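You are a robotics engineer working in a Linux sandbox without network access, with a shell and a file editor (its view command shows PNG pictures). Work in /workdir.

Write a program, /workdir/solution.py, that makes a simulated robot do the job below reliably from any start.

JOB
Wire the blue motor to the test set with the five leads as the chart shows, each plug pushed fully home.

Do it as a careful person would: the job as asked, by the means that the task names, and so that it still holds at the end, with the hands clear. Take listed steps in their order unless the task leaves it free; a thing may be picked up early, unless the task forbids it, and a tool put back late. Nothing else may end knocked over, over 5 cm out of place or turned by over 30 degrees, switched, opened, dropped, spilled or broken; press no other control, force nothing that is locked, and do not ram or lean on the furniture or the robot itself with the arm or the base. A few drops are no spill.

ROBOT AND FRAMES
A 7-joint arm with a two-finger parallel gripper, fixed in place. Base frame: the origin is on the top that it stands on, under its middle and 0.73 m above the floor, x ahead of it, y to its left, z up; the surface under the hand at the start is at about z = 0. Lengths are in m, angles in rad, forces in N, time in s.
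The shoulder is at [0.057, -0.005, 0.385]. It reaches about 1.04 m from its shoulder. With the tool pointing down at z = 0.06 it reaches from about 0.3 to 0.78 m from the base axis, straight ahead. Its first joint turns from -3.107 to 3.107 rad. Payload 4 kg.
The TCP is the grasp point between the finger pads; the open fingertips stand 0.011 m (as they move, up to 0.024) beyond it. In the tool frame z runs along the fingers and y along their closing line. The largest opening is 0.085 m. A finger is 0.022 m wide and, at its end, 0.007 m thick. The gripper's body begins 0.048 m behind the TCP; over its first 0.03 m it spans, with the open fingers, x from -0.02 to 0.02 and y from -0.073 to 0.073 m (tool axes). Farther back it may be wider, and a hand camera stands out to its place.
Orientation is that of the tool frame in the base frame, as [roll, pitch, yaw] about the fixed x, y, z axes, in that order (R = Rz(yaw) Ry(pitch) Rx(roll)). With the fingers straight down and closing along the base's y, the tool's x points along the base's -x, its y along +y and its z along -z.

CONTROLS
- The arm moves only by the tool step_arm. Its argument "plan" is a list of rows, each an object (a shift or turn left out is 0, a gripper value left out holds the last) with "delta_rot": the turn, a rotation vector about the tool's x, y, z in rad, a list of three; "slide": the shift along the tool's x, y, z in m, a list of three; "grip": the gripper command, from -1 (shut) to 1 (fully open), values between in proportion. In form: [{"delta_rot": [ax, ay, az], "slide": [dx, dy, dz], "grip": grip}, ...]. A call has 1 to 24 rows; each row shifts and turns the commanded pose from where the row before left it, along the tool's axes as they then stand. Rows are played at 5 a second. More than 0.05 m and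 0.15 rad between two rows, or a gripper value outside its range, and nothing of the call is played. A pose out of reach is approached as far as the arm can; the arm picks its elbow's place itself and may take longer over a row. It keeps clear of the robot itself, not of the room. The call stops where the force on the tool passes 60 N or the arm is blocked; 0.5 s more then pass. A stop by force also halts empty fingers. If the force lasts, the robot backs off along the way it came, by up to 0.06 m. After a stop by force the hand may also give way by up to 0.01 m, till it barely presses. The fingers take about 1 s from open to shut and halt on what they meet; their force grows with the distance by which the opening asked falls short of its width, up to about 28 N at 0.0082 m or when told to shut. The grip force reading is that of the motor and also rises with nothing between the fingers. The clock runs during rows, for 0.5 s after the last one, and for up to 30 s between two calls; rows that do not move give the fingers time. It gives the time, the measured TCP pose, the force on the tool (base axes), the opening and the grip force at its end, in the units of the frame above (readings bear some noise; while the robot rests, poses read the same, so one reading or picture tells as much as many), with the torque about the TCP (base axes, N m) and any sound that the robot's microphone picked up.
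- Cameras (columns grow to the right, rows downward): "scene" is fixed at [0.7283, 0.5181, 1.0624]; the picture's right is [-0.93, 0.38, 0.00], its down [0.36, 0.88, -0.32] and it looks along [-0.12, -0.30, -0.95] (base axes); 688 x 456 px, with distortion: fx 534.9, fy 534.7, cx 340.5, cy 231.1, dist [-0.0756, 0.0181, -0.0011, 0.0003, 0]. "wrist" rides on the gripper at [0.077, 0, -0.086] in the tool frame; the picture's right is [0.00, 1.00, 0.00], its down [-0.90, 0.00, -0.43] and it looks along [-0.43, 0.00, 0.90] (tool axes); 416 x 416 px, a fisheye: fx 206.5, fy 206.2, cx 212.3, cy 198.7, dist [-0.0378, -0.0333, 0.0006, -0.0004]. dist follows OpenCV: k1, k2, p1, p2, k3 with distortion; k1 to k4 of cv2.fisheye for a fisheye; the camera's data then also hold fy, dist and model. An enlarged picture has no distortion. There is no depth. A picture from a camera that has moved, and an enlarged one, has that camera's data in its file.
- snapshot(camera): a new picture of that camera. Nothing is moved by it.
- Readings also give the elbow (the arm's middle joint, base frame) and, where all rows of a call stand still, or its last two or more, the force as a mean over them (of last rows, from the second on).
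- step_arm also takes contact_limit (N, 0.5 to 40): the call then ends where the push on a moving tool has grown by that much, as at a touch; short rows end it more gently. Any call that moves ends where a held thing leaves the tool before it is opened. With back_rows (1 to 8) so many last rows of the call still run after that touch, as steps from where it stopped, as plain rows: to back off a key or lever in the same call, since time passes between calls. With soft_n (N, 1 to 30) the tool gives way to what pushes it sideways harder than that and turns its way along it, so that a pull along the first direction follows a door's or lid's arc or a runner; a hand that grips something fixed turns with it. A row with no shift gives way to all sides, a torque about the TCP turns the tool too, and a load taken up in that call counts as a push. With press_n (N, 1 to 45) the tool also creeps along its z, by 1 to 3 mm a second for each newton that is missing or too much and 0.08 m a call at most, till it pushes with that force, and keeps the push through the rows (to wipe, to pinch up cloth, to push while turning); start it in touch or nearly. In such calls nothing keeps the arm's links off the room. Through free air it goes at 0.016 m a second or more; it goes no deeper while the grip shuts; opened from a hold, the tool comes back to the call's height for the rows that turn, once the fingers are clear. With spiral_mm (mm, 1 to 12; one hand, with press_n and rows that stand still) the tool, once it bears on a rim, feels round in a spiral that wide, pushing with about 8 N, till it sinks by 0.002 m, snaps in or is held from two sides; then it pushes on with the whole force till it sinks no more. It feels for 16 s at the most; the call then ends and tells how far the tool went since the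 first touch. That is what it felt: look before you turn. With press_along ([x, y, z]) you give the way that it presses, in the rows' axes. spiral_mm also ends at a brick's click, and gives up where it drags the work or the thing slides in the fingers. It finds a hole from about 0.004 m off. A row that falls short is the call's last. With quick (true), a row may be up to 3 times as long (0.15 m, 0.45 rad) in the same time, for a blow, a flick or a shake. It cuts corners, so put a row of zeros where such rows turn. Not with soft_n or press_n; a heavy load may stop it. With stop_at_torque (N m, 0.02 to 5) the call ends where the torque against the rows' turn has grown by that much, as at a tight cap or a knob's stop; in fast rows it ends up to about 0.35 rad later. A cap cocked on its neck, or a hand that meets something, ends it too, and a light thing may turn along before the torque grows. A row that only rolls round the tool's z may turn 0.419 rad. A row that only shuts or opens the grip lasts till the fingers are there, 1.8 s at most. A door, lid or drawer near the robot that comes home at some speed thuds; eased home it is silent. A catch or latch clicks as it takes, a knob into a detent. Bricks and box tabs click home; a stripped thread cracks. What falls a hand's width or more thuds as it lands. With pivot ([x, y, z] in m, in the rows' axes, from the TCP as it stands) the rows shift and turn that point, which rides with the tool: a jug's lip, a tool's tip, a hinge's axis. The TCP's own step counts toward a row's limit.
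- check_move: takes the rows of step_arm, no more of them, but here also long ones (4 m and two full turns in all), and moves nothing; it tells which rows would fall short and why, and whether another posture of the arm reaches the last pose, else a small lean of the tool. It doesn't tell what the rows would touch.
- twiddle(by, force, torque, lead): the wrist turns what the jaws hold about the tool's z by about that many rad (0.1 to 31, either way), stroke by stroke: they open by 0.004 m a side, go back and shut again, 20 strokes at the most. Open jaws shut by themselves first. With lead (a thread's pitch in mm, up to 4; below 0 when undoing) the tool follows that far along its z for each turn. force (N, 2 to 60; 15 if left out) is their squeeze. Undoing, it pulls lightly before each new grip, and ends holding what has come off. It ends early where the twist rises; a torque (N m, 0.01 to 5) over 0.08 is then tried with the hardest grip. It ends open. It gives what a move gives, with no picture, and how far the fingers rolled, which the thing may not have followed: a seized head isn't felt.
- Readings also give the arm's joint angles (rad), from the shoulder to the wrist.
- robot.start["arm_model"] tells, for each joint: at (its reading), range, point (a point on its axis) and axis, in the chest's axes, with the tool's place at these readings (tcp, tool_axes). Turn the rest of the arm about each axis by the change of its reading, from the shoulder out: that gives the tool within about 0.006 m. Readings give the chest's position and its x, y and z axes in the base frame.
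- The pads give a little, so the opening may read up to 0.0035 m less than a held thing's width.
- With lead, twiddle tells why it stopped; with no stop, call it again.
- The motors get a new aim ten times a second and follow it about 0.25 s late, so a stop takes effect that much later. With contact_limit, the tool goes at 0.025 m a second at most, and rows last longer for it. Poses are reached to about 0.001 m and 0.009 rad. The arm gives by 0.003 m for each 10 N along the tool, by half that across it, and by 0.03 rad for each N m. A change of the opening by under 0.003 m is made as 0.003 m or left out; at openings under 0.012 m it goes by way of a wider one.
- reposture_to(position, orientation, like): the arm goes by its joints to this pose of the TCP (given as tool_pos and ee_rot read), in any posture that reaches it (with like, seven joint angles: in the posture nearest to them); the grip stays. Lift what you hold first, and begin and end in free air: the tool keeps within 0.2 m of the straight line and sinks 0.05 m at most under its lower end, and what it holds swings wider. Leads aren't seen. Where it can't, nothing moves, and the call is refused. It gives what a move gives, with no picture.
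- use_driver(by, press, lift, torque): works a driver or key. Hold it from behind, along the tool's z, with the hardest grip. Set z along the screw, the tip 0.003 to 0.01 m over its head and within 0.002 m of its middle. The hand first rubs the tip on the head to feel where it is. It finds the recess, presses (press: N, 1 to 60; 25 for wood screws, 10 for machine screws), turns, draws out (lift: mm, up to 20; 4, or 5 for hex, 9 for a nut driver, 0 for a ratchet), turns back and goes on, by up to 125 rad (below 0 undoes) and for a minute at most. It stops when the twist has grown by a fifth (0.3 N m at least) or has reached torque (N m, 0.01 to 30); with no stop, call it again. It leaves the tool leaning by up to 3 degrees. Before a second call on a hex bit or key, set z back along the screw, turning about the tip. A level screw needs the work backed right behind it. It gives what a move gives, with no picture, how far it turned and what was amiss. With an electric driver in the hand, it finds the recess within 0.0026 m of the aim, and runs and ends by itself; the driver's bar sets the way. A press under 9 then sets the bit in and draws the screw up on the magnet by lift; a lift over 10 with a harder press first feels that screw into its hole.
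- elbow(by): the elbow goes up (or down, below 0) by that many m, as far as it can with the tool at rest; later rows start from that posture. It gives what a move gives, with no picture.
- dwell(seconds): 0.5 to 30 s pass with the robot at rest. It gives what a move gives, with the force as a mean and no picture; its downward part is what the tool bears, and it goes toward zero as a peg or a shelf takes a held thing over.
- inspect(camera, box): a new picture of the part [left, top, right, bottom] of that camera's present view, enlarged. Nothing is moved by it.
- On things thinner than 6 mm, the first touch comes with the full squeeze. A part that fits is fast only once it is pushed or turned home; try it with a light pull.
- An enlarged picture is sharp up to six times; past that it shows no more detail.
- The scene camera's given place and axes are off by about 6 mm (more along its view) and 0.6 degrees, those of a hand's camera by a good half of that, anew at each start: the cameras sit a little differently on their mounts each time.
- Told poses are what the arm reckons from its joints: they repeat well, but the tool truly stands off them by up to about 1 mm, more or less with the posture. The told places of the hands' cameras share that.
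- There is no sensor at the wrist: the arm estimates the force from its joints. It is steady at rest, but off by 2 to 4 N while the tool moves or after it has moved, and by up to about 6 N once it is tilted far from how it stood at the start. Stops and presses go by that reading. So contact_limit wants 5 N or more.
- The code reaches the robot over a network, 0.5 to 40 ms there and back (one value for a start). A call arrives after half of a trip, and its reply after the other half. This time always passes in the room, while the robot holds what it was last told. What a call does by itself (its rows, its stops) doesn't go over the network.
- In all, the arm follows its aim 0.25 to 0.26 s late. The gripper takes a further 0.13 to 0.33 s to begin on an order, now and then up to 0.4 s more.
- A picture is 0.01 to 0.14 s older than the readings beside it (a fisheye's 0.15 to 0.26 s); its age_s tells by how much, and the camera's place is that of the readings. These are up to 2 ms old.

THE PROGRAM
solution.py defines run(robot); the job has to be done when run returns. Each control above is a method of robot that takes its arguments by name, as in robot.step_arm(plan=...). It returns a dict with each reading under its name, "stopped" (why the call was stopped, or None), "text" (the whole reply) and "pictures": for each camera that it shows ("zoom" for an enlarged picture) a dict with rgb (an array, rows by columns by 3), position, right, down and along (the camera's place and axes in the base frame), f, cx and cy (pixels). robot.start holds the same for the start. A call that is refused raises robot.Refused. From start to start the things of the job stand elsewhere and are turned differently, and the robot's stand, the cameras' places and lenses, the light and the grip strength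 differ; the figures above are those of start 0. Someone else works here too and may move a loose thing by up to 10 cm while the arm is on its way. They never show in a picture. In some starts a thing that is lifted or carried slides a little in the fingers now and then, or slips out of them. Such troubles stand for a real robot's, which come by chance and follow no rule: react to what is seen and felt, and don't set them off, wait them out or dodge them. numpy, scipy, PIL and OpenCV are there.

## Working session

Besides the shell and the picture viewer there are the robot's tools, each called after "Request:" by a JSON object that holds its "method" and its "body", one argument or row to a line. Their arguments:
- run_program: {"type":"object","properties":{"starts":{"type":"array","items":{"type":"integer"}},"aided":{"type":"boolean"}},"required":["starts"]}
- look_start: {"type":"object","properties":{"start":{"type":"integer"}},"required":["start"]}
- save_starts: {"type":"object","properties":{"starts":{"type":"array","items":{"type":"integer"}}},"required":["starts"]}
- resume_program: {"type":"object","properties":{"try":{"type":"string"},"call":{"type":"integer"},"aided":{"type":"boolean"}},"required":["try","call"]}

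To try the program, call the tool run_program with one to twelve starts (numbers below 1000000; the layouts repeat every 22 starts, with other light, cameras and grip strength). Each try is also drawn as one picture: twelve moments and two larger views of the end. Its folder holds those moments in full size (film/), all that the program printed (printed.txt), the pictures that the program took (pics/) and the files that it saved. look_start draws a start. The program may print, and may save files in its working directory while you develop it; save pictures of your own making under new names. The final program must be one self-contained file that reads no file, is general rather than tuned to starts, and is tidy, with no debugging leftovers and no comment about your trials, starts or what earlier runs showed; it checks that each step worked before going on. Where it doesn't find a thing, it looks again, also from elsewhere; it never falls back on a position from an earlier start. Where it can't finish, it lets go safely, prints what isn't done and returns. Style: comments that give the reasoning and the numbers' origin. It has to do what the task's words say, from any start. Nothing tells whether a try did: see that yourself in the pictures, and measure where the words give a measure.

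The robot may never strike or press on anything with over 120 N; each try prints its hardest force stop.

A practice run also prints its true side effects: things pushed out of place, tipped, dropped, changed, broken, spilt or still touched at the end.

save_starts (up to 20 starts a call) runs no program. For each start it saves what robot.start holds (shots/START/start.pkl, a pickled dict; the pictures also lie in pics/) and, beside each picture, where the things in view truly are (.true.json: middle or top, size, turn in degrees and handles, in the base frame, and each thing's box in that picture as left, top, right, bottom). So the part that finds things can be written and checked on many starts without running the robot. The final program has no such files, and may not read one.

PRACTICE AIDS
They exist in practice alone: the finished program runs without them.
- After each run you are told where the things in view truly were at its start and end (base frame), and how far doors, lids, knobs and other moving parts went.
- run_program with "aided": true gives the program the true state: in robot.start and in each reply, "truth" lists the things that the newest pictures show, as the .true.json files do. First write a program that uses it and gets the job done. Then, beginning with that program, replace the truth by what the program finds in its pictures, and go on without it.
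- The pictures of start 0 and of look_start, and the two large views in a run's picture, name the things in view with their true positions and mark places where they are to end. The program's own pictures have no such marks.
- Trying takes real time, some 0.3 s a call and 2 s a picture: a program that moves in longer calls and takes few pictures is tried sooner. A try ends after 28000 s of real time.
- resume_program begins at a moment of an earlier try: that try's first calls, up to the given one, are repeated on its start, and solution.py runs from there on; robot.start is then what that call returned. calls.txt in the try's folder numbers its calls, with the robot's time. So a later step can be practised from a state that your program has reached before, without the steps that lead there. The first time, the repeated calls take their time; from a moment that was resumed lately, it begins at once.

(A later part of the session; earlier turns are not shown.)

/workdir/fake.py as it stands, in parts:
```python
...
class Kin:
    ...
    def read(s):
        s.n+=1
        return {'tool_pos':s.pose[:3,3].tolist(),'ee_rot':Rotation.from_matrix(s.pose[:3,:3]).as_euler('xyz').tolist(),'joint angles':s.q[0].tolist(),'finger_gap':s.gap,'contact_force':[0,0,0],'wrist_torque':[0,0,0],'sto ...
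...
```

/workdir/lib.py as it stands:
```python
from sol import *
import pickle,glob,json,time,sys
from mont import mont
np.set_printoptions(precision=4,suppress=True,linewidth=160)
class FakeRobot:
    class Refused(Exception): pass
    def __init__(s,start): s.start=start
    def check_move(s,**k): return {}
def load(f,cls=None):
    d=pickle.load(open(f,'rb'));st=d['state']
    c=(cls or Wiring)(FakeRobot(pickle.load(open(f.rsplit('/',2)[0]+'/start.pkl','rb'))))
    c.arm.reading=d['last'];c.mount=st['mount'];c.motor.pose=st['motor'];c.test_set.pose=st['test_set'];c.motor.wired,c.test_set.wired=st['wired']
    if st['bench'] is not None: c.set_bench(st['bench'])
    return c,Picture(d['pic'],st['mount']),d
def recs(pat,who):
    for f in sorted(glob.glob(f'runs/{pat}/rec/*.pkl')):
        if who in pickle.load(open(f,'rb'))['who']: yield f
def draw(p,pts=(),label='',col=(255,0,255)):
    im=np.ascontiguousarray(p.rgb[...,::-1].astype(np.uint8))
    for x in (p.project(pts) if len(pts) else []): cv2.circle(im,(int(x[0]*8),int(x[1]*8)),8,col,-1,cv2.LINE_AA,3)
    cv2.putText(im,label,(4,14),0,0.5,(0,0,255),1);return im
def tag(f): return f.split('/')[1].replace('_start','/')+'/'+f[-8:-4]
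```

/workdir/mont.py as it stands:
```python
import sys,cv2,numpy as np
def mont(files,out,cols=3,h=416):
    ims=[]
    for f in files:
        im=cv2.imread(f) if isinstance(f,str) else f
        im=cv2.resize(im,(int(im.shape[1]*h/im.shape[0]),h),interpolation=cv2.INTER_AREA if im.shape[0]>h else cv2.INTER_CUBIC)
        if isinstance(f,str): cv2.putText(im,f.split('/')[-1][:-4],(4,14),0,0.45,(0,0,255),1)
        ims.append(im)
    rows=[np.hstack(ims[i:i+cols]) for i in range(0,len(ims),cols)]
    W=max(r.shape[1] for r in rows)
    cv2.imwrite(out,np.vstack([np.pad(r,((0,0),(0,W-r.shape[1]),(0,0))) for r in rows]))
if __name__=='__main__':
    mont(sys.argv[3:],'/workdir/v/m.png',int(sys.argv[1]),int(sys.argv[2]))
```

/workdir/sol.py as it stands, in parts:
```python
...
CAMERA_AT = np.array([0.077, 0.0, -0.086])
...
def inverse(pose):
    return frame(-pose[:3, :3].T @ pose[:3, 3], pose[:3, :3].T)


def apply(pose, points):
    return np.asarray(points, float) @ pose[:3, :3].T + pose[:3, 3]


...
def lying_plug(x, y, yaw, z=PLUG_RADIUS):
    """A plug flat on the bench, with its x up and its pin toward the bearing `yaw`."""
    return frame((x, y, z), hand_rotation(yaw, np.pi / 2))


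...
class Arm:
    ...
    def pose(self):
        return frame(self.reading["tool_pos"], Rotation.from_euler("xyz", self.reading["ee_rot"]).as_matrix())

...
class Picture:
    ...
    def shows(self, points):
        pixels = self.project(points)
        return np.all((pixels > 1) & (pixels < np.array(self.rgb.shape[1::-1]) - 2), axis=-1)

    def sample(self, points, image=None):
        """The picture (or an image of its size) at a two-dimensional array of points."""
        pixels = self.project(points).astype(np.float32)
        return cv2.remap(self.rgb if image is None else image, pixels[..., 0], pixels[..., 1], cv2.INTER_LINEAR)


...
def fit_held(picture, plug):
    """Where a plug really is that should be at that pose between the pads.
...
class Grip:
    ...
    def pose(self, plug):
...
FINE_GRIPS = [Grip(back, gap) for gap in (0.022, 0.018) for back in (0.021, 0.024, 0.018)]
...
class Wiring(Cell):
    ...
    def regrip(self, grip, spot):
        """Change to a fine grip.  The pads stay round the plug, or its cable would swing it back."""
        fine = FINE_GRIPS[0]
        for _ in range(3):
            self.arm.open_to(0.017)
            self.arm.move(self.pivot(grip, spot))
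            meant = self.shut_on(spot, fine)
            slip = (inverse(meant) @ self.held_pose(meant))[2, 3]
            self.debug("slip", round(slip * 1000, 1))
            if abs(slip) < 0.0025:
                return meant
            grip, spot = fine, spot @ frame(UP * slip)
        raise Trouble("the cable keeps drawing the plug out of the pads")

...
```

```bash
cd /workdir; python - <<'E'
from lib import *
ims=[]
for s,lo,hi in((30,78,250),(38,200,520)):
  for f in recs(f'021_start{s}','held_pose'):
    if not lo<int(f[-8:-4])<hi: continue
    c,p,d=load(f)
    im=cv2.resize(np.ascontiguousarray(d['pic']['rgb'][...,::-1]),(260,260),interpolation=cv2.INTER_AREA)
    t=[t for t in d['truth'] if 'plug' in t['name']]
    if not ims: print(t[:1])
    cv2.putText(im,tag(f)[4:]+' '+d['who'].split('/')[-3],(4,14),0,.5,(0,0,255),1);ims.append(im)
mont(ims,'v/m.png',7,260)
E
sed -n '/^15[0-9] /,/^21[0-2] /p' runs/021_start30/log.txt | grep -v pic | sed 's/ q \[[^]]*\]//; s/; the commanded.*//' | cut -c1-190 | head -70
```

```text
[{'name': 'red plug', 'centre': [0.828, 0.26, 0.006], 'size': [0.013, 0.013, 0.055], 'yaw': 80.0, 'tilt': 90, 'foot_top_z': [0.0, 0.013]}]
151 step t 190.2 p [0.6934, 0.2265, 0.038] F [-0.8, -0.1, -0.2] gap 0.014 take_aside/carry/move/attempt/play 
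152 step t 191.2 p [0.6945, 0.2269, 0.0304] F [-0.9, 0.5, 0.6] gap 0.014 nect/take_aside/lower/attempt/play 
153 step t 192.6 p [0.6945, 0.2269, 0.0302] F [-0.9, 0.1, 0.4] gap 0.0165 ect/take_aside/regrip/open_to/play 
154 step t 194.3 p [0.6834, 0.2273, 0.0282] F [-0.4, 0.3, -0.1] gap 0.0168 ake_aside/regrip/move/attempt/play 
155 step t 195.6 p [0.6773, 0.2274, 0.0257] F [0.6, 0.4, -0.6] gap 0.0168 ake_aside/regrip/move/attempt/play 
156 step t 196.8 p [0.6784, 0.2263, 0.0245] F [-0.9, 0.6, 0.8] gap 0.0165 _aside/regrip/shut_on/attempt/play ['stopped in row 2: the force on the tool changed by as much as was asked; the co
157 step t 198.0 p [0.6777, 0.2266, 0.0248] F [0.3, 0.2, 0.2] gap 0.014 _aside/regrip/shut_on/open_to/play 
DBG slip -1.4
159 step t 200.2 p [0.6753, 0.2029, 0.1099] F [-0.4, 0.3, -0.7] gap 0.014 nnect/wire/carry/move/attempt/play 
160 step t 202.3 p [0.6723, 0.177, 0.1731] F [-2.6, 1.6, -2.1] gap 0.014 nnect/wire/carry/move/attempt/play 
161 step t 204.5 p [0.6812, 0.1164, 0.2094] F [-3.1, 1.1, -0.2] gap 0.014 nnect/wire/carry/move/attempt/play 
162 step t 206.0 p [0.6968, 0.0491, 0.176] F [-2.6, 0.4, 0.4] gap 0.014 nnect/wire/carry/move/attempt/play 
163 dwel t 207.0 p [0.6967, 0.0492, 0.1765] F [-2.4, 0.5, 0.5] gap 0.014 work/connect/wire/rest 
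DBG rings ['L', 'N1', 'CAP'] [-0.4  0.2 -0.4]
DBG over [-1.2  0.8 -0.6]
166 step t 209.9 p [0.6979, 0.0484, 0.1225] F [-1.3, 1.5, 1.2] gap 0.014 rk/connect/wire/enter/attempt/play 
167 step t 212.1 p [0.6897, 0.0826, 0.1186] F [-2.7, -0.6, -0.2] gap 0.014 rk/connect/wire/enter/attempt/play 
168 step t 212.8 p [0.6918, 0.0721, 0.1186] F [-3.0, 0.3, 0.3] gap 0.014 /enter/settle_at/move/attempt/play 
169 step t 213.6 p [0.6924, 0.0729, 0.1196] F [-2.2, -0.9, 0.4] gap 0.014 /enter/settle_at/move/attempt/play 
170 step t 215.5 p [0.6918, 0.0731, 0.1143] F [-3.2, -0.7, 1.0] gap 0.014 rk/connect/wire/enter/attempt/play ['stopped in row 6: the force on the tool changed by as much as was asked; the co
171 step t 218.9 p [0.6929, 0.0694, 0.1079] F [-2.6, -0.8, 1.0] gap 0.0132 onnect/wire/push_home/attempt/play ['stopped in row 14: the force on the tool changed by as much as was asked; the 
DBG push False -6.4
172 step t 221.2 p [0.6932, 0.0685, 0.1072] F [-12.2, -2.9, 25.6] gap 0.0132 work/connect/wire/push_home/play 
DBG circle False -7.1 [-12.2, -2.9, 25.6]
173 step t 223.6 p [0.6935, 0.0684, 0.1069] F [-12.4, -3.3, 29.0] gap 0.0132 work/connect/wire/push_home/play 
DBG circle False -7.4 [-12.4, -3.3, 29.0]
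174 step t 225.9 p [0.6935, 0.0686, 0.0953] F [-14.5, -2.7, 30.0] gap 0.0132 work/connect/wire/push_home/play 
DBG circle False -19.0 [-14.5, -2.7, 30.0]
175 step t 226.8 p [0.6935, 0.0686, 0.0953] F [-14.2, -3.1, 27.3] gap 0.0132 connect/wire/draw_out/attempt/play 
176 step t 229.6 p [0.6928, 0.0706, 0.1073] F [-2.2, 0.1, -1.5] gap 0.0132 connect/wire/draw_out/attempt/play 
177 step t 231.3 p [0.6967, 0.0488, 0.1769] F [-1.8, 0.5, 0.7] gap 0.0132 ork/connect/wire/move/attempt/play 
178 dwel t 232.3 p [0.6966, 0.0488, 0.1771] F [-1.6, 0.6, 0.9] gap 0.0132 work/connect/wire/rest 
DBG rings ['L', 'N1', 'CAP'] [ 0.1 -0.1  0. ]
DBG over [-3.6  0.9  9.9]
181 step t 234.8 p [0.6985, 0.0468, 0.1336] F [-1.9, -0.8, 1.2] gap 0.0132 rk/connect/wire/enter/attempt/play 
182 step t 237.0 p [0.69, 0.08, 0.1284] F [-1.5, -0.2, -0.2] gap 0.0132 rk/connect/wire/enter/attempt/play 
183 step t 237.7 p [0.6927, 0.0698, 0.1292] F [-2.7, -0.2, -0.7] gap 0.0132 /enter/settle_at/move/attempt/play 
184 step t 238.5 p [0.6935, 0.0707, 0.1309] F [-2.1, -1.0, -1.7] gap 0.0132 /enter/settle_at/move/attempt/play 
185 step t 239.2 p [0.6921, 0.0707, 0.1298] F [-1.4, -1.3, -0.9] gap 0.0132 /enter/settle_at/move/attempt/play 
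186 step t 240.9 p [0.6925, 0.0706, 0.1187] F [-0.8, 0.3, 0.2] gap 0.0132 rk/connect/wire/enter/attempt/play 
187 step t 244.7 p [0.6934, 0.0694, 0.0997] F [-9.3, -3.1, 20.2] gap 0.0132 onnect/wire/push_home/attempt/play 
DBG push False -19.0
188 step t 245.6 p [0.6932, 0.0686, 0.0955] F [-5.7, -2.8, 10.9] gap 0.0132 connect/wire/draw_out/attempt/play 
189 step t 249.0 p [0.6929, 0.0716, 0.1314] F [-2.1, 0.1, -0.3] gap 0.0132 connect/wire/draw_out/attempt/play 
190 step t 250.5 p [0.6967, 0.0495, 0.1773] F [-2.5, 1.2, -0.4] gap 0.0132 ork/connect/wire/move/attempt/play 
191 dwel t 251.5 p [0.6968, 0.0492, 0.1769] F [-2.5, 1.3, -0.5] gap 0.0132 work/connect/wire/rest 
DBG rings ['L', 'N1', 'CAP'] [0.3 0.  0.3]
DBG over [-4.3  1.5 10.8]
194 step t 254.0 p [0.6989, 0.046, 0.1345] F [-3.2, 0.0, 0.6] gap 0.0132 rk/connect/wire/enter/attempt/play 
195 step t 256.2 p [0.6915, 0.0796, 0.1295] F [-2.6, 0.7, -0.2] gap 0.0132 rk/connect/wire/enter/attempt/play 
196 step t 256.9 p [0.6933, 0.0699, 0.1312] F [-2.4, 0.7, -0.3] gap 0.0132 /enter/settle_at/move/attempt/play 
197 step t 258.6 p [0.6943, 0.0705, 0.1203] F [-2.0, 0.7, 0.5] gap 0.0132 rk/connect/wire/enter/attempt/play 
198 step t 262.4 p [0.6955, 0.0696, 0.1007] F [-8.5, -2.2, 19.4] gap 0.0127 onnect/wire/push_home/attempt/play 
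DBG push False -19.6
199 step t 263.3 p [0.6955, 0.0696, 0.1007] F [-7.9, -1.7, 18.0] gap 0.0127 connect/wire/draw_out/attempt/play 
200 step t 266.5 p [0.6944, 0.071, 0.1267] F [-2.8, 0.1, -2.2] gap 0.0127 connect/wire/draw_out/attempt/play 
201 step t 268.0 p [0.6966, 0.0491, 0.1778] F [-3.9, 0.0, -1.6] gap 0.0127 ork/connect/wire/move/attempt/play 
DBG TROUBLE the plug doesn't go home
202 step t 273.4 p [0.6787, 0.1277, 0.2107] F [-2.3, -0.4, 0.1] gap 0.0127 work/connect/recover/attempt/play 
203 step t 278.7 p [0.6719, 0.1757, 0.1783] F [-2.2, -0.8, 0.4] gap 0.0127 work/connect/recover/attempt/play 
204 step t 284.2 p [0.6757, 0.1986, 0.1253] F [-0.5, -1.2, 0.0] gap 0.0127 work/connect/recover/attempt/play 
205 step t 289.6 p [0.6791, 0.2266, 0.0561] F [-0.6, -0.3, -1.6] gap 0.0127 work/connect/recover/attempt/play 
206 step t 290.3 p [0.6789, 0.2278, 0.0538] F [-1.1, 0.1, -1.9] gap 0.0127 work/connect/recover/attempt/play 
207 step t 292.1 p [0.6786, 0.2261, 0.027] F [1.0, -0.4, 1.6] gap 0.0127 connect/recover/lower/attempt/play 
208 step t 293.2 p [0.6777, 0.2269, 0.0256] F [-0.2, 0.1, -0.3] gap 0.022 onnect/recover/let_go/open_to/play 
209 step t 294.3 p [0.6783, 0.2271, 0.0567] F [-0.9, -0.5, -1.1] gap 0.022 onnect/recover/let_go/attempt/play 
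210 step t 295.8 p [0.6768, 0.2267, 0.2372] F [-0.1, -0.4, -0.5] gap 0.022 /connect/recover/rise/attempt/play 
```

View /workdir/v/m.png

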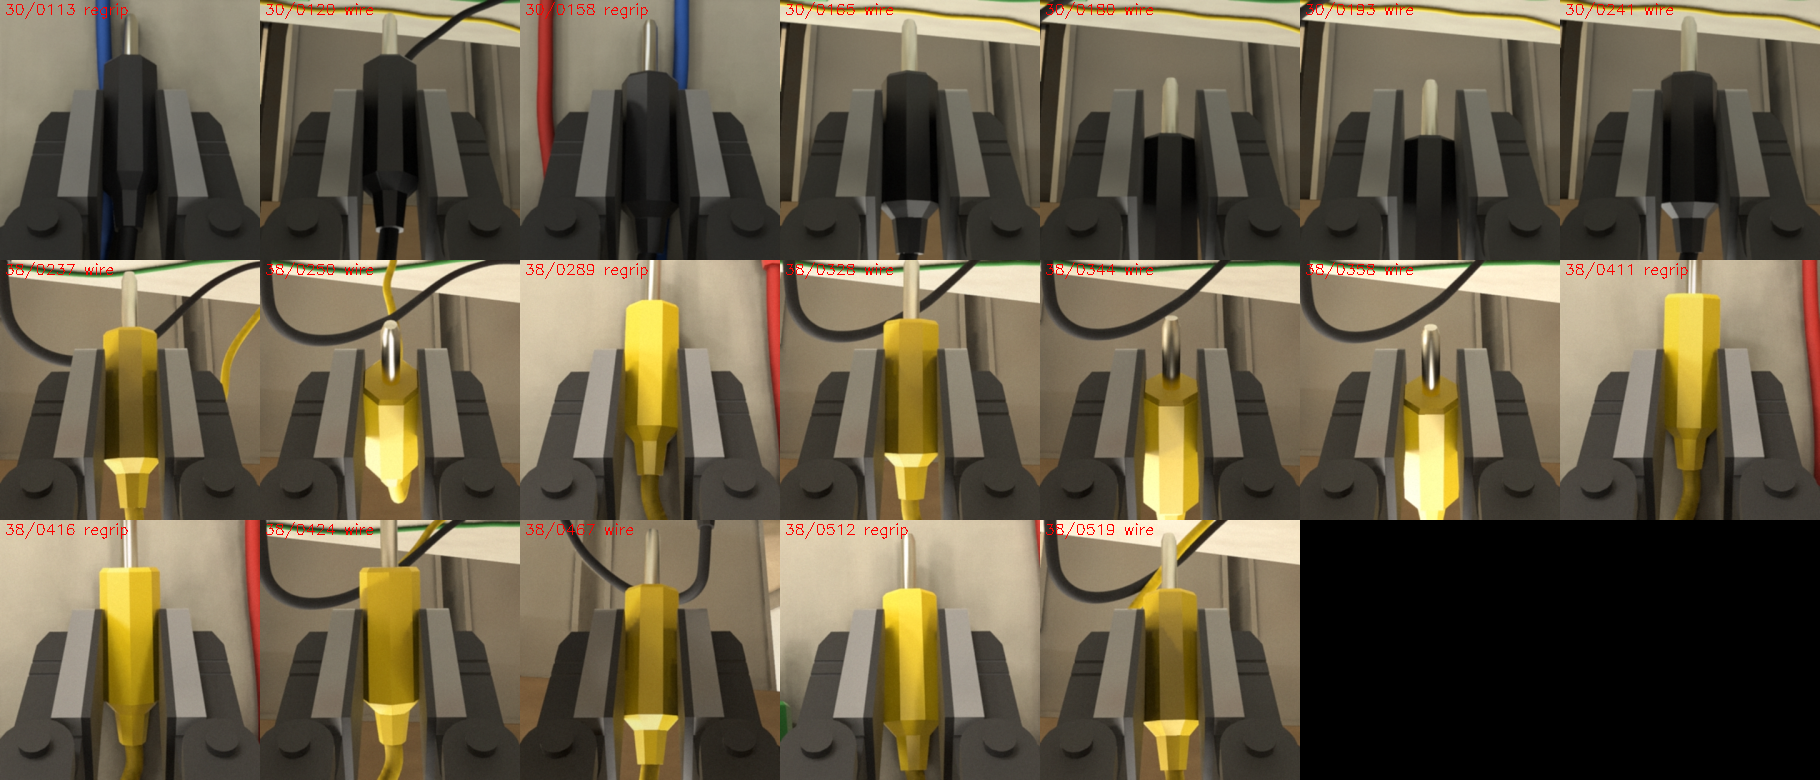

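```bash
cd /workdir; cat > ins.py <<'E'
# statistics of insertions from the logs
from lib import *
import re
def parse(run):
    L=open(run+'/log.txt').read().split('\n');R=[];cur=None;what=''
    for l in L:
        if l.startswith('DBG ====='): what=l[10:]
        if l.startswith('DBG over'):
            cur=dict(run=run[5:],what=what,over=np.array(l[10:-1].split(),float),steps=[],dbg=[]);R.append(cur);continue
        if cur is None: continue
        m=re.match(r'(\d+) step t (\S+) p (\[.*?\]) F (\[.*?\]) gap (\S+) q (\[.*?\]) (\S+) ?(.*)',l)
        if m:
            if not('enter' in m[7] or 'push_home' in m[7]): cur=None;continue
            cur['steps'].append(dict(n=int(m[1]),p=np.array(eval(m[3])),F=np.array(eval(m[4])),gap=float(m[5]),q=np.array(eval(m[6])),who=m[7],stop='stopped' in m[8],snap='snap' in m[8]))
        elif l.startswith('DBG'): cur['dbg'].append(l[4:])
    return R
def devyaw(run,what):
    f=sorted(glob.glob(run+'/rec/*.pkl'))[-1];st=pickle.load(open(f,'rb'))['state']
    return st['motor' if 'motor' in what else 'test_set'][:3,:3]
if __name__=='__main__':
  rows=[]
  for run in sorted(sum((glob.glob('runs/'+p) for p in sys.argv[1:]),[])):
    for r in parse(run):
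        S=r['steps'];k=[i for i,s in enumerate(S) if 'settle_at' in s['who']]
        if not k or k[-1]+1>=len(S): continue
        a,b=S[k[-1]],S[k[-1]+1];P=[s for s in S if 'push_home' in s['who']];D=devyaw(run,r['what'])
        rows.append((r['run'],a['n'],r['what'],r['over'],(b['p']-a['p'])@D*1000,b['stop'],any('spiral' in d for d in r['dbg']),P and (P[0]['p']-a['p'])@D*1000,len(P),any(s['snap'] for s in S)))
  np.set_printoptions(precision=1)
  for dev in('set','motor'):
    ok=[x for x in rows if dev in x[2] and x[8]==1 and x[9] and not x[6]]
    print(dev,len([x for x in rows if dev in x[2]]),'first-push ok',len(ok),'entry',np.mean([x[4] for x in ok],0),np.std([x[4] for x in ok],0),'push',np.mean([x[7] for x in ok],0),np.std([x[7] for x in ok],0),'entry stopped',[round(float(x[4][2]),1) for x in ok if x[5]])
  for x in rows:
    if not(x[8]==1 and x[9] and not x[6]): print(*x)
E
python ins.py '017*' '018*' '021*'
```

```text
set 115 first-push ok 60 entry [ 0.1  0.3 -8. ] [0.5 0.7 0.9] push [  0.4   0.4 -20.3] [0.4 0.8 1.9] entry stopped [-8.7]
motor 115 first-push ok 69 entry [ 0.1  0.2 -9.9] [0.6 0.5 1. ] push [ -0.1   0.2 -20.8] [0.6 0.7 2.4] entry stopped [-9.0]
017_start22 134 black motor [1.  0.2 0.2] [  0.    0.5 -10.1] False False [  0.   -0.4 -18.4] 2 True
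017_start22 296 yellow motor [-0.6  0.3  0.9] [ -0.1   0.7 -10.2] False False [  0.    0.3 -19.1] 2 True
017_start22 380 yellow test set [-0.5  0.4  1.3] [  0.5   0.4 -11.7] False False [  0.9  -0.2 -19.5] 2 True
017_start22 427 green motor [-0.2  0.2  0.2] [  0.4   0.5 -10.8] False False [  0.4   0.5 -18.6] 2 True
017_start22 504 green test set [-0.8 -0.   1.2] [-0.2  0.9 -7.7] False False [  0.3   0.7 -18.8] 2 True
017_start22 553 blue motor [-0.2  0.3 -0.1] [-0.2  0.3 -7.9] False False [ -0.3  -0.2 -18.6] 2 True
017_start22 599 blue test set [-1.1 -0.1 -1.2] [ 0.3 -0.3 -7.3] False False [  0.7  -0.  -18.1] 2 True
017_start22 642 red motor [ 0.3  0.1 -0.8] [-0.2 -0.1 -7.9] False False [ -0.1  -0.2 -18.9] 2 True
017_start22 692 red test set [ 1.   0.3 -1.5] [-0.3  1.5 -8. ] False False [ -0.1   0.4 -12.7] 1 False
017_start22 772 red test set [ 1.5 -0.3 -0.1] [ 0.5  1.3 -6.4] False False [  0.3  -0.5 -12.4] 1 False
017_start22 851 red test set [-0.4  0.1 -0.5] [-0.3  1.2 -8.1] False False [  0.2   0.9 -19.5] 2 True
017_start25 108 black motor [-0.1  0.6  0. ] [  0.3   0.6 -10.4] False False [ -0.    0.6 -18.7] 2 True
017_start25 268 yellow motor [6.5 0.1 0.3] [-0.1  2.2 -4.9] True True [] 0 False
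017_start25 394 yellow test set [-2.2  0.7  0.3] [ 0.6  2.2 -6.9] False False [  1.    2.5 -18.5] 2 True
017_start25 445 green motor [-0.5  0.4 -0.1] [ -0.1   0.3 -10.3] False False [ -0.4   0.5 -18. ] 2 True
017_start25 491 green test set [-0.2  0.5 -0.4] [ 0.   0.1 -9.8] False False [  0.8   0.3 -18.8] 2 True
017_start25 537 blue motor [-0.1  0.8  0.2] [  0.3   1.  -11.1] False False [  0.4   1.2 -20.5] 2 True
017_start25 618 blue test set [-0.4  0.4 -0.7] [-0.3  0.4 -7.7] False False [  0.1   0.8 -19.2] 2 True
017_start25 697 red motor [-0.8  0.7  0.4] [ 0.5  1.  -9.2] False False [  0.5   1.1 -19.2] 2 True
017_start25 764 red test set [1.1 0.5 0.1] [-0.3  0.7 -7.7] False False [  0.3   0.8 -13.4] 1 False
017_start25 839 red test set [ 0.2  0.3 -0.1] [ 0.6  0.3 -7.2] False False [  0.8   1.8 -14.1] 1 False
017_start26 313 yellow test set [-0.3 -0.4 -0.5] [-0.   1.  -6.8] False False [  0.4  -0.3 -19.4] 2 True
017_start28 149 black motor [-0.4 -0.2  0.3] [ -0.5   0.3 -11.4] False False [ -1.    0.8 -19.8] 2 True
017_start28 216 black test set [-0.2 -0.5  0.3] [ 0.5  0.5 -7.2] False False [  0.6   0.7 -19. ] 2 True
017_start28 352 yellow test set [-0.4 -0.  -0.2] [-0.1 -0.2 -7.4] False False [  0.5   0.7 -18.8] 2 True
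017_start28 613 blue motor [-0.   0.1  0.4] [-0.5  0.3 -8.9] False False [ -0.4   0.6 -19.1] 2 True
017_start28 747 blue test set [ 0.3 -0.1 -0.1] [ 1.   0.3 -7.5] False False [  0.5   0.5 -18.4] 2 True
017_start28 848 red test set [-0.8  0.1  0.2] [-0.2  1.2 -8. ] False False [  0.1   1.6 -20. ] 2 True
017_start30 129 black motor [-0.4  0.4  0.1] [  0.7  -0.  -10.5] False False [  0.3  -0.  -19.6] 2 True
017_start30 279 black test set [-1.1  0.7 -1.2] [ 0.4 -0.4 -2.3] True True [ -0.3  -0.4 -18.6] 2 True
017_start30 324 yellow motor [-0.3  0.3  1.8] [ -0.3  -0.  -10.6] False False [ -0.4   0.2 -19.9] 2 True
017_start30 449 yellow test set [-0.4  0.2 -0.1] [-0.4  0.5 -7.4] False False [  0.2   0.3 -18.5] 2 True
017_start30 495 green motor [0.5 0.2 0. ] [ -0.3  -0.4 -10.4] False False [ -0.   -0.4 -19.4] 2 True
017_start30 574 green test set [ 2.2 -0.2  1.4] [ 1.   0.7 -7. ] False False [  1.1   0.6 -18.3] 2 True
017_start30 643 blue motor [0.3 0.7 0.6] [ 0.   0.1 -8. ] False False [  0.1  -0.  -19.2] 2 True
017_start30 702 blue test set [-0.5 -0.2  4.2] [-0.1 -0.4 -8.1] False False [  0.6  -0.6 -20.4] 2 True
017_start30 973 red test set [ 0.1  0.8 -0. ] [ 0.3  1.7 -6.9] False False [  0.8   1.4 -19.1] 2 True
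017_start31 132 black motor [-0.1  0.   0.2] [  0.3   0.5 -10.6] False False [  0.2   0.  -19.2] 2 True
017_start31 425 yellow motor [-0.1  0.2  0.5] [ 0.4  0.1 -9.8] False False [  0.2   0.1 -19.2] 2 True
017_start31 468 yellow test set [-2.1 -0.5 -0.8] [ 1.2  0.5 -9.1] False False [  1.5   1.  -19.7] 2 True
017_start31 518 green motor [-0.3 -0.1  0.1] [  0.3  -0.1 -10.7] False False [  0.3   0.2 -19.4] 2 True
017_start31 562 green test set [-0.8 -0.3  1.3] [  0.5   1.5 -10.6] False False [  1.1   1.2 -19.5] 2 True
017_start31 610 blue motor [-0.1 -0.   0. ] [-0.2  0.6 -8.8] False False [ -0.4   0.5 -19.9] 2 True
017_start31 794 blue test set [-0.4 -0.3  0.1] [ 0.4 -0.  -7.2] False False [  1.1   0.4 -18.8] 2 True
017_start31 839 red motor [ 0.1 -0.  -0. ] [-0.4  0.5 -7.9] False False [ -0.4   0.3 -19.1] 2 True
017_start31 880 red test set [-0.3 -0.5  0.2] [ 0.5  0.8 -7.5] False False [  1.2   0.5 -19.7] 2 True
017_start34 506 black test set [ 1.  -0.1 -1.5] [ 0.4  1.2 -7.3] False False [  0.8  -0.7 -20.4] 2 True
017_start34 552 yellow motor [ 0.5  0.  -0.6] [ 0.1 -0.3 -2. ] True True [  6.6   2.8 -19.8] 1 False
017_start34 621 yellow motor [ 1.3  0.2 -2.2] [-0.2  0.1 -1.5] True True [] 0 False
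017_start34 687 yellow motor [-1.1 -0.3 -0.9] [ 0.8  0.5 -3.1] True True [  6.9   2.1 -20.8] 1 False
017_start34 786 yellow motor [-0.6  0.   1. ] [ 0.  -1.3 -2.5] True True [  8.2   0.6 -20.4] 1 False
017_start34 1216 green motor [ 1.7  0.2 -0.1] [ 0. -0. -2.] True True [] 0 False
017_start34 1402 green motor [-0.6 -0.   1.4] [ 0.2 -0.8 -1.4] True True [ 2.   6.8 -3.9] 1 False
017_start34 1515 green test set [-0.5 -0.2 -0. ] [ 0.2  0.  -7.5] False False [  0.5   0.2 -18.9] 2 True
017_start34 2118 red test set [-0.4  0.   0.3] [ 0.4  0.8 -6.5] False False [  0.9   0.5 -18.1] 2 True
017_start36 137 black motor [ 3.3 -0.   0.2] [  0.2   0.3 -10.3] False False [ -0.1   0.1 -19.9] 2 True
017_start36 278 yellow motor [-0.  -0.1  0.5] [ -0.4  -0.3 -10.9] False False [ -0.7  -0.1 -20.2] 2 True
017_start36 360 yellow test set [-1.6  0.   0.6] [-0.9  0.9 -8.4] False False [ -0.4   1.1 -20.1] 2 True
017_start36 405 green motor [1.8 0.3 0.3] [  0.2   0.4 -10.8] False False [  0.4  -0.8 -18.8] 2 True
017_start36 476 green test set [ 1.6  0.1 -0.7] [-0.6  0.8 -6.9] True False [ -0.   -0.7 -11.6] 1 False
017_start36 647 blue motor [0.2 0.1 0.1] [ -0.3  -0.  -10.6] False False [ -0.4  -0.3 -20. ] 2 True
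017_start36 693 blue test set [ 0.1 -0.5  1.1] [  0.1  -0.1 -10. ] False False [  0.6   0.1 -19.2] 2 True
017_start36 738 red motor [-0.4 -0.  -0.2] [ 0.5  0.6 -8.8] False False [  0.6   1.5 -20.3] 2 True
017_start36 786 red test set [-0.9 -0.3 -0.4] [ 1.3  0.3 -9.2] False False [  1.8   0.7 -20.7] 2 True
018_start22 287 yellow motor [ 2.7 -0.2  0. ] [ 0.6  2.2 -5.7] True False [ 0.3  1.1 -9. ] 4 False
018_start22 301 yellow motor [ 3.2  0.1 -0. ] [ 0.2  0.1 -1.3] True True [ -0.5  -3.4 -18.7] 1 True
018_start25 208 yellow test set [ 1.6  0.2 -1.6] [-0.6  2.1 -6.2] False False [ 0.3  1.2 -9.7] 4 False
018_start25 222 yellow test set [ 0.8  0.6 -1.4] [ 0.5  1.3 -7.3] False False [  0.5   0.6 -12.6] 2 True
018_start25 310 green test set [ 1.   0.4 -0.9] [ 0.2  0.7 -7.8] False False [  0.3  -0.3 -15.4] 2 True
018_start25 359 green motor [ 1.7  0.7 -0.3] [ 0.1  0.8 -9.5] False False [  0.8  -0.3 -15. ] 2 True
018_start26 194 yellow test set [ 2.7  0.1 -0.5] [ 0.4  0.6 -2.1] True True [ -0.1  -3.  -24.1] 1 True
018_start28 186 black motor [4.9 0.4 0.4] [-1.3  0.6 -5. ] True True [  0.4  -4.8 -18.8] 1 True
018_start34 112 black test set [ 2.4 -0.  -2.4] [ 0.3  1.4 -5.1] False False [  0.5  -0.1 -16.5] 4 True
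018_start34 1053 blue test set [ 0.8 -0.2 -0.9] [ 0.   0.8 -6.6] False False [  0.7  -0.6 -13.8] 2 True
021_start24 116 black test set [ 0.7 -0.  -0.4] [ 0.1 -1.1 -4.1] True True [ -0.3  -2.  -20.6] 1 True
021_start24 223 yellow test set [-0.1 -0.8 -0.3] [ 0.6 -0.  -2.8] True True [  0.8  -1.  -18.7] 1 True
021_start30 169 black test set [-1.2  0.8 -0.6] [-0.5  0.4 -5.3] True False [ -0.3  -3.3 -11.8] 4 False
021_start30 185 black test set [-3.6  0.9  9.9] [  0.4  -0.  -11.1] False False [  0.9  -1.1 -30.1] 1 False
021_start30 196 black test set [-4.3  1.5 10.8] [  1.1   0.5 -10.9] False False [  2.   -0.3 -30.5] 1 False
021_start31 126 black test set [-3.3 -0.6  3.4] [ 1.1 -0.8 -2. ] True True [  0.6   7.2 -27.5] 1 False
021_start31 590 green test set [ 2.3 -0.5  0.6] [ 0.5  1.1 -7.1] False False [  1.  -0. -13.] 3 True
021_start31 780 blue motor [0.  0.1 0.3] [ 0.7  0.  -1.6] True True [] 0 False
021_start31 792 blue motor [ 0.4 -0.3  0.3] [ 0.4 -1.2 -1.8] True True [] 0 False
021_start31 804 blue motor [ 0.2 -0.3  0.1] [ 0.3 -0.8 -1.5] True True [] 0 False
021_start31 917 blue test set [-2.3 -0.3  1.8] [ 0.4  1.3 -8.2] False False [  0.5   1.2 -10.7] 4 False
021_start31 934 blue test set [-2.5 -0.4  1.7] [-0.   1.3 -7.4] False False [ 0.3  1.2 -9.8] 4 False
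021_start31 948 blue test set [-2.3 -0.3  1.3] [-0.   1.5 -7.4] False False [  0.4   1.5 -10.2] 4 False
021_start33 111 black test set [ 1.2 -0.1 -0.2] [ 0.3 -0.  -7.5] False False [ -0.1  -0.  -14. ] 4 False
021_start33 490 blue motor [ 3.1  0.2 -0.7] [-0.2  0.8 -6.7] True False [  0.1  -0.4 -10.6] 4 False
021_start33 635 red motor [ 0.   0.3 -0.8] [ 3.  -3.2  2.4] True True [] 0 False
021_start33 649 red motor [ 0.   0.5 -0.7] [ 3.9 -1.2  3. ] True True [] 0 False
021_start33 663 red motor [ 2.  -1.  -1.1] [ 3.3 -3.   2.3] True True [] 0 False
021_start33 711 red motor [ 0.6  0.2 -0.6] [ 3.  -5.5  0.7] True True [] 0 False
021_start33 725 red motor [-0.5  0.3 -0.8] [ 1.7 -2.9  1.1] True True [] 0 False
021_start33 739 red motor [-0.7  0.5 -0.4] [ 2.  -3.3  0.8] True True [] 0 False
021_start36 370 green test set [ 1.   0.1 -0.4] [ 0.2  0.3 -7. ] True False [  0.8  -0.1 -12.8] 4 True
021_start38 241 yellow test set [-0.6 -0.5  0.1] [-0.  -0.1 -1.7] True True [  4.3   1.2 -23.5] 1 False
021_start38 332 yellow test set [3.8 0.1 0.4] [ 0.2 -0.3 -1.2] True True [  0.8   8.8 -11.5] 4 False
021_start38 347 yellow test set [ 0.4 -0.4  1.1] [ -0.1   0.8 -11.8] False False [  0.6   1.6 -25.2] 4 False
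021_start38 364 yellow test set [ 3.6 -0.6  8.2] [  0.2  -1.2 -11.8] False False [ -0.1  -1.  -32.8] 1 False
021_start38 754 red test set [-0.8  0.   0.3] [ 0.8  1.1 -4.6] True True [  1.1   0.6 -23.6] 1 True
```

```bash
cd /workdir; cat > held_set.py <<'E'
from lib import *
import re
out=[]
for run in sorted(glob.glob('runs/01[78]*')+glob.glob('runs/02*')):
    if not glob.glob(run+'/rec/*'): continue
    what={};cur='';last=None;over={}
    for l in open(run+'/log.txt'):
        if l.startswith('DBG ====='): cur=l[10:].strip()
        m=re.match(r'(\d+) pic.*held_pose',l)
        if m: what[int(m[1])]=cur;last=int(m[1])
        if l.startswith('DBG over'): over[last]=np.array(l[10:-2].split(),float)
    for n,w in what.items():
        f=f'{run}/rec/{n:04d}.pkl';c,p,d=load(f);tool=c.arm.pose
        T=[t for t in d['truth'] or [] if t['name']==w.split()[0]+' plug']
        T=min(T,key=lambda t:np.linalg.norm(t['centre']-apply(tool,(0,0,.015))),default=None)
        if T is None or np.linalg.norm(T['centre']-apply(tool,(0,0,.015)))>.03: T=None
        out.append(dict(f=f,what=w,over=over.get(n),T=T,tool=tool,who=d['who'].split('/')[-3],gap=c.arm.gap))
pickle.dump(out,open('v/held.pkl','wb'));print(len(out),sum(o['T'] is not None for o in out))
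E
python held_set.py; python - <<'E'
from lib import *
H=pickle.load(open('v/held.pkl','rb'))
P=lying_plug(.5,0,0);meant=inverse(FINE_GRIPS[0].pose(P))@P
print(meant)
np.set_printoptions(precision=1)
R=[]
for h in H:
    if h['T'] is None or h['over'] is None: continue
    loc=apply(inverse(h['tool']@meant),h['T']['centre'])*1000+(0,0,11.8)
    R.append((tag(h['f']),h['what'][:6],h['over'],loc,h['T'].get('tilt',0),h['gap']))
for r in sorted(R,key=lambda r:r[2][0]):
    if abs(r[2][0])>1.4 or r[4]>2: print(*r)
A=np.array([np.r_[r[2],r[3]] for r in R if r[4]<=1]);print(len(A),A.mean(0),A.std(0),(A[:,:3]-A[:,3:]).std(0))
E
```

```text
287 287
[[ 0.7431  0.      0.6691  0.0074]
 [ 0.      1.      0.      0.    ]
 [-0.6691  0.      0.7431  0.0347]
 [ 0.      0.      0.      1.    ]]
021/38/0250 yellow [-10.2  -0.5   5.1] [ 2.6  0.2 -6.5] 63 0.0129
021/31/1004 blue t [-8.7 -0.5  4.2] [ 1.9 -0.2  1.5] 12 0.0128
018/25/0433 blue t [-8.  -0.2  3.5] [ 2.9 -1.7  2.2] 12 0.0129
021/31/0296 black  [-6.7 -0.7  2.6] [2.5 0.1 0.4] 12 0.014
021/30/0193 black  [-4.3  1.5 10.8] [ -0.8   0.5 -15.4] 7 0.0132
021/30/0180 black  [-3.6  0.9  9.9] [ -1.1   0.2 -15.3] 7 0.0132
021/31/0122 black  [-3.3 -0.6  3.4] [ 0.1 -0.1  4.5] 1 0.0132
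021/31/0928 blue t [-2.5 -0.4  1.7] [ 2.3 -0.1  1. ] 6 0.0128
021/31/0914 blue t [-2.3 -0.3  1.8] [ 2.5 -0.6  1.5] 6 0.0128
021/31/0945 blue t [-2.3 -0.3  1.3] [2.3 0.1 0.7] 6 0.0128
017/25/0388 yellow [-2.2  0.7  0.3] [-0.3 -1.6 -1.1] 0 0.0129
021/30/0709 blue m [-2.2  0.4 -1.1] [ 0.8  0.3 -0.8] 6 0.0132
017/31/0462 yellow [-2.1 -0.5 -0.8] [-0.7 -0.3  0.2] 1 0.0128
021/36/0270 yellow [-2.   0.1  0.4] [-0.9 -0.1  1.4] 1 0.0128
021/36/0222 black  [-1.7 -0.   0.7] [0.6 0.6 1.4] 2 0.0128
017/36/0354 yellow [-1.6  0.   0.6] [-0.4  0.7  2. ] 1 0.0128
021/30/0165 black  [-1.2  0.8 -0.6] [ 1.1 -0.1  0.2] 3 0.014
021/38/0344 yellow [ 0.4 -0.4  1.1] [  2.9   0.1 -10.9] 44 0.0129
021/38/0558 green  [ 0.4 -0.3 -0.2] [ 0.5 -0.4  1.1] 4 0.0129
017/26/0163 black  [ 0.5  0.1 -1.1] [-0.5 -0.2  0.3] 4 0.0127
017/34/0548 yellow [ 0.5  0.  -0.6] [ 0.  -0.4  1.3] 3 0.013
018/22/0420 green  [ 0.6  0.  -0. ] [-0.2  0.1  1.4] 3 0.0129
017/26/0223 yellow [0.8 0.1 0.2] [-0.4  0.2  1.7] 3 0.0127
018/25/0219 yellow [ 0.8  0.6 -1.4] [ 0.7 -0.2 -0.4] 4 0.0129
018/34/1050 blue t [ 0.8 -0.2 -0.9] [0.2 0.  1.4] 3 0.013
018/26/0475 blue t [ 0.9 -0.1 -1. ] [-0.1  0.3  0.6] 4 0.0127
017/22/0129 black  [1.  0.2 0.2] [ 0.5 -0.   1.3] 3 0.0129
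017/22/0686 red te [ 1.   0.3 -1.5] [ 0.1  0.3 -0.3] 5 0.0129
017/34/0500 black  [ 1.  -0.1 -1.5] [ 0.3 -0.7  0.2] 5 0.013
018/25/0307 green  [ 1.   0.4 -0.9] [ 1.2 -1.6  1.9] 4 0.0129
021/36/0364 green  [ 1.   0.1 -0.4] [-0.1 -0.1  1.1] 3 0.0128
017/25/0760 red te [1.1 0.5 0.1] [ 1.1 -1.6  1.9] 3 0.0129
017/34/0615 yellow [ 1.3  0.2 -2.2] [ 0.6 -0.1 -0.1] 4 0.013
021/36/0315 yellow [ 1.3 -0.   0.1] [ 0.2 -0.3  2.2] 3 0.0128
021/33/0122 black  [ 1.4  0.3 -1.2] [ 0.5 -0.4 -0.1] 3 0.0128
017/22/0767 red te [ 1.5 -0.3 -0.1] [0.6 0.1 1.9] 4 0.0129
017/34/1256 green  [ 1.5  0.2 -0.3] [-0.2  0.   2.2] 3 0.013
021/31/0135 black  [ 1.5 -0.9 -7.1] [ 6.7 -0.1 -6.1] 65 0.0128
017/36/0473 green  [ 1.6  0.1 -0.7] [-0.4  0.2  1.5] 4 0.0128
018/25/0204 yellow [ 1.6  0.2 -1.6] [ 0.7 -1.   0.7] 7 0.0129
021/33/0206 black  [ 1.6  0.3 -0.9] [ 0.2 -0.3  0.6] 2 0.0128
021/38/0114 black  [1.6 0.1 1.3] [1.7 0.2 3.2] 7 0.0129
017/34/1210 green  [ 1.7  0.2 -0.1] [0.5 0.5 2.3] 4 0.013
018/25/0354 green  [ 1.7  0.7 -0.3] [ 0.5 -0.   2.1] 3 0.0129
017/36/0399 green  [1.8 0.3 0.3] [0.1 0.  2. ] 3 0.0128
017/26/0415 green  [ 2.  -0.2 -2. ] [-0.1  0.  -0.5] 4 0.0127
021/33/0657 red mo [ 2.  -1.  -1.1] [0.5 0.1 1.2] 3 0.0128
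017/30/0568 green  [ 2.2 -0.2  1.4] [2.  0.  2.3] 1 0.0132
021/33/0501 blue m [ 2.2  0.1 -1.4] [1.  0.4 0.5] 5 0.0128
021/31/0584 green  [ 2.3 -0.5  0.6] [1.6 0.3 2.3] 4 0.0128
018/34/0109 black  [ 2.4 -0.  -2.4] [ 0.9 -0.6  0. ] 7 0.013
018/22/0281 yellow [ 2.7 -0.2  0. ] [ 1.2 -0.7  2.6] 8 0.0129
018/26/0191 yellow [ 2.7  0.1 -0.5] [-0.2 -0.3  4.8] 5 0.0127
021/33/0485 blue m [ 3.1  0.2 -0.7] [0.7 0.2 1.6] 6 0.0128
018/22/0298 yellow [ 3.2  0.1 -0. ] [ 1.4 -0.4  2.1] 7 0.0129
017/36/0133 black  [ 3.3 -0.   0.2] [2.8 0.2 1.5] 1 0.0132
021/38/0358 yellow [ 3.6 -0.6  8.2] [  2.4   0.3 -11.1] 51 0.0129
021/38/0328 yellow [3.8 0.1 0.4] [2.4 0.2 2.6] 11 0.0129
018/28/0180 black  [4.9 0.4 0.4] [2.2 0.2 3.4] 9 0.014
017/25/0262 yellow [6.5 0.1 0.3] [ 2.2 -0.7  3.9] 31 0.0129
021/30/0120 black  [ 7.2  0.  -0. ] [ 3.5 -0.1  3.1] 13 0.0127
021/38/0424 yellow [ 8.3 -0.3  1.8] [6.8 1.3 5.1] 22 0.014
165 [-0.3  0.1  0.2 -0.1 -0.   1.5] [0.7 0.3 0.8 0.6 0.5 0.9] [0.6 0.6 0.5]
```

```bash
cd /workdir; python - <<'E'
from lib import *
H=pickle.load(open('v/held.pkl','rb'))
ims=[]
for t in ['021/31/0914','021/38/0328','021/33/0122','021/36/0364','018/22/0281','021/30/0165','021/24/0218','021/34/0305']:
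    h=min((h for h in H if tag(h['f'])[:6]==t[:6]),key=lambda h:abs(int(h['f'][-8:-4])-int(t[-4:])))
    c,p,d=load(h['f']);im=draw(p,label=tag(h['f'])+' '+str(h['T'].get('tilt')));w=im.shape[1]
    ims.append(np.ascontiguousarray(im[:,w//4:-w//4]));cv2.putText(ims[-1],tag(h['f'])+' '+str(h['T'].get('tilt')),(4,14),0,.5,(0,0,255),1)
print(im.shape,p.focal)
P=lying_plug(.5,0,0);meant=inverse(FINE_GRIPS[0].pose(P))@P;print(apply(inverse(meant),CAMERA_AT))
cv2.imwrite('v/m.png',np.hstack([cv2.resize(i,(232,464)) for i in ims]))
E
```

```text
(416, 416, 3) [901. 901.]
[ 0.1325  0.     -0.0432]
```

View /workdir/v/m.png

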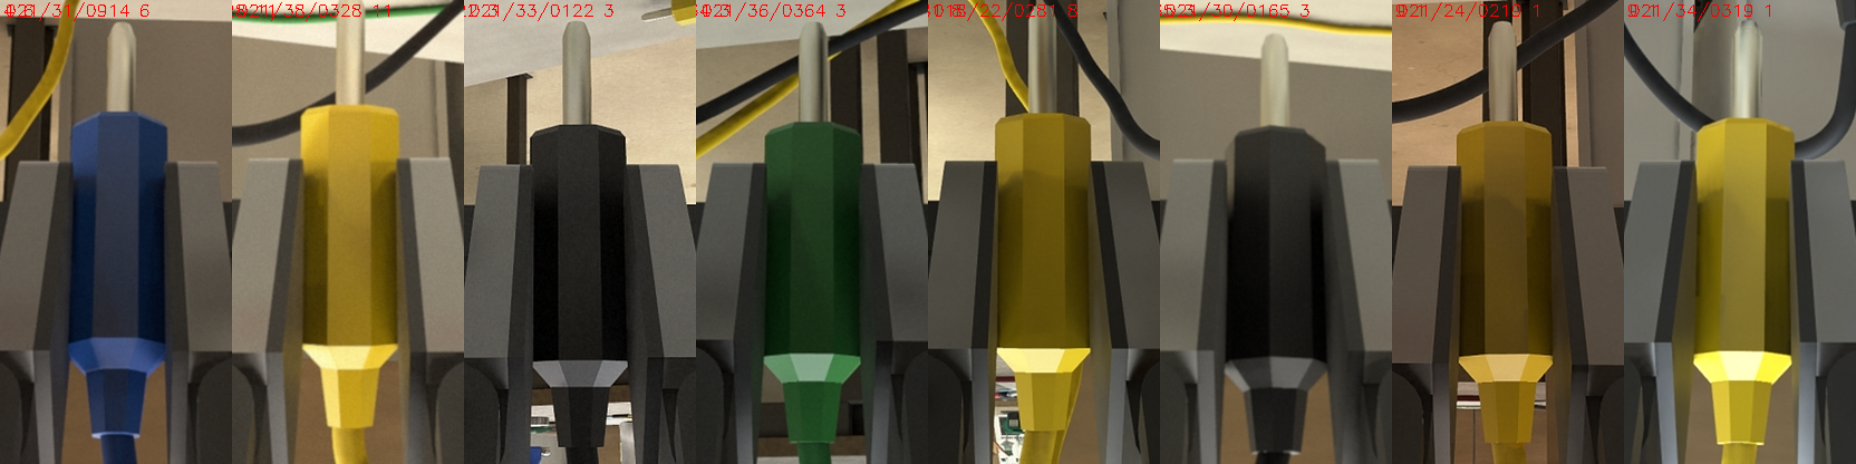

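```bash
cd /workdir; cat > t.py <<'E'
from lib import *
H=pickle.load(open('v/held.pkl','rb'))
P=lying_plug(.5,0,0);meant=inverse(FINE_GRIPS[0].pose(P))@P
acc=[];ims=[]
for h in H:
    if h['over'] is None or h['T'].get('tilt',0)>0 or abs(h['over'][2])>1.5: continue
    c,p,d=load(h['f']);pl=fit_held(p,h['tool']@meant)
    y,z=np.meshgrid(np.arange(-160,161)*5e-5,np.arange(400,-881,-1)*5e-5)
    g=apply(pl,np.dstack([0*y,y,z]));im=np.sqrt(p.sample(g))
    e=np.hypot(*[np.linalg.norm(cv2.Sobel(im,cv2.CV_32F,a,1-a),axis=2) for a in(0,1)])*cv2.erode(p.shows(g).astype(np.uint8),np.ones((5,5)))
    acc.append(np.sqrt(e))
m=np.mean(acc,0);print(len(acc))
col=m[:,150:171].mean(1);k=[i for i in range(5,len(col)-5) if col[i]==col[i-5:i+6].max() and col[i]>np.median(col)*1.3]
print('centre line',[(round((400-i)*.05,2),round(float(col[i]),2)) for i in k])
for zz in(15,14,12,8,4,-5,-29,-31,-32.5,-34,-38):
    r=m[int(400-zz*20)-3:int(400-zz*20)+4].mean(0);print(zz,[(round((i-160)*.05,2),round(float(r[i]),1)) for i in range(4,317) if r[i]==r[i-4:i+5].max() and r[i]>1.1])
cv2.imwrite('v/m.png',np.rot90((m/m.max()*255).astype(np.uint8)))
E
python t.py
```

```text
52
centre line [(17.45, 1.65), (6.45, 0.99), (5.45, 1.03), (2.4, 2.35), (-28.85, 3.02), (-32.35, 3.51), (-39.7, 2.06)]
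15 [(-2.0, 1.7), (1.95, 1.8)]
14 [(-1.95, 1.6), (2.0, 1.9)]
12 [(-1.95, 1.7), (2.0, 1.8)]
8 [(-2.0, 1.6), (2.05, 1.8)]
4 [(-2.05, 1.6), (0.0, 1.1), (1.15, 1.4), (1.45, 1.5), (2.05, 1.9)]
-5 [(-6.55, 1.7), (-2.85, 1.1), (2.85, 1.4), (6.4, 1.6)]
-29 [(-5.9, 2.9), (-4.6, 3.0), (-2.9, 2.9), (-1.85, 2.5), (-1.05, 2.5), (-0.25, 2.5), (0.5, 2.5), (1.4, 2.4), (2.65, 2.9), (4.45, 3.0), (5.85, 2.9), (7.2, 1.3)]
-31 [(-6.25, 1.9), (-5.4, 2.4), (-2.2, 1.4), (2.0, 1.9), (5.35, 2.0), (6.05, 1.8), (7.15, 1.2)]
-32.5 [(-7.0, 1.1), (-6.35, 1.9), (-3.85, 2.6), (-1.3, 2.5), (-0.45, 2.4), (0.6, 2.4), (1.25, 2.5), (3.65, 2.4), (6.05, 1.7), (7.15, 1.2)]
-34 [(-7.0, 1.1), (-6.45, 1.8), (-3.65, 1.8), (-1.65, 1.5), (3.5, 1.8), (6.15, 1.6), (6.95, 1.3)]
-38 [(-6.8, 2.0), (-3.2, 1.7), (-1.4, 1.4), (2.95, 1.8), (6.25, 1.6), (6.65, 1.6)]
```

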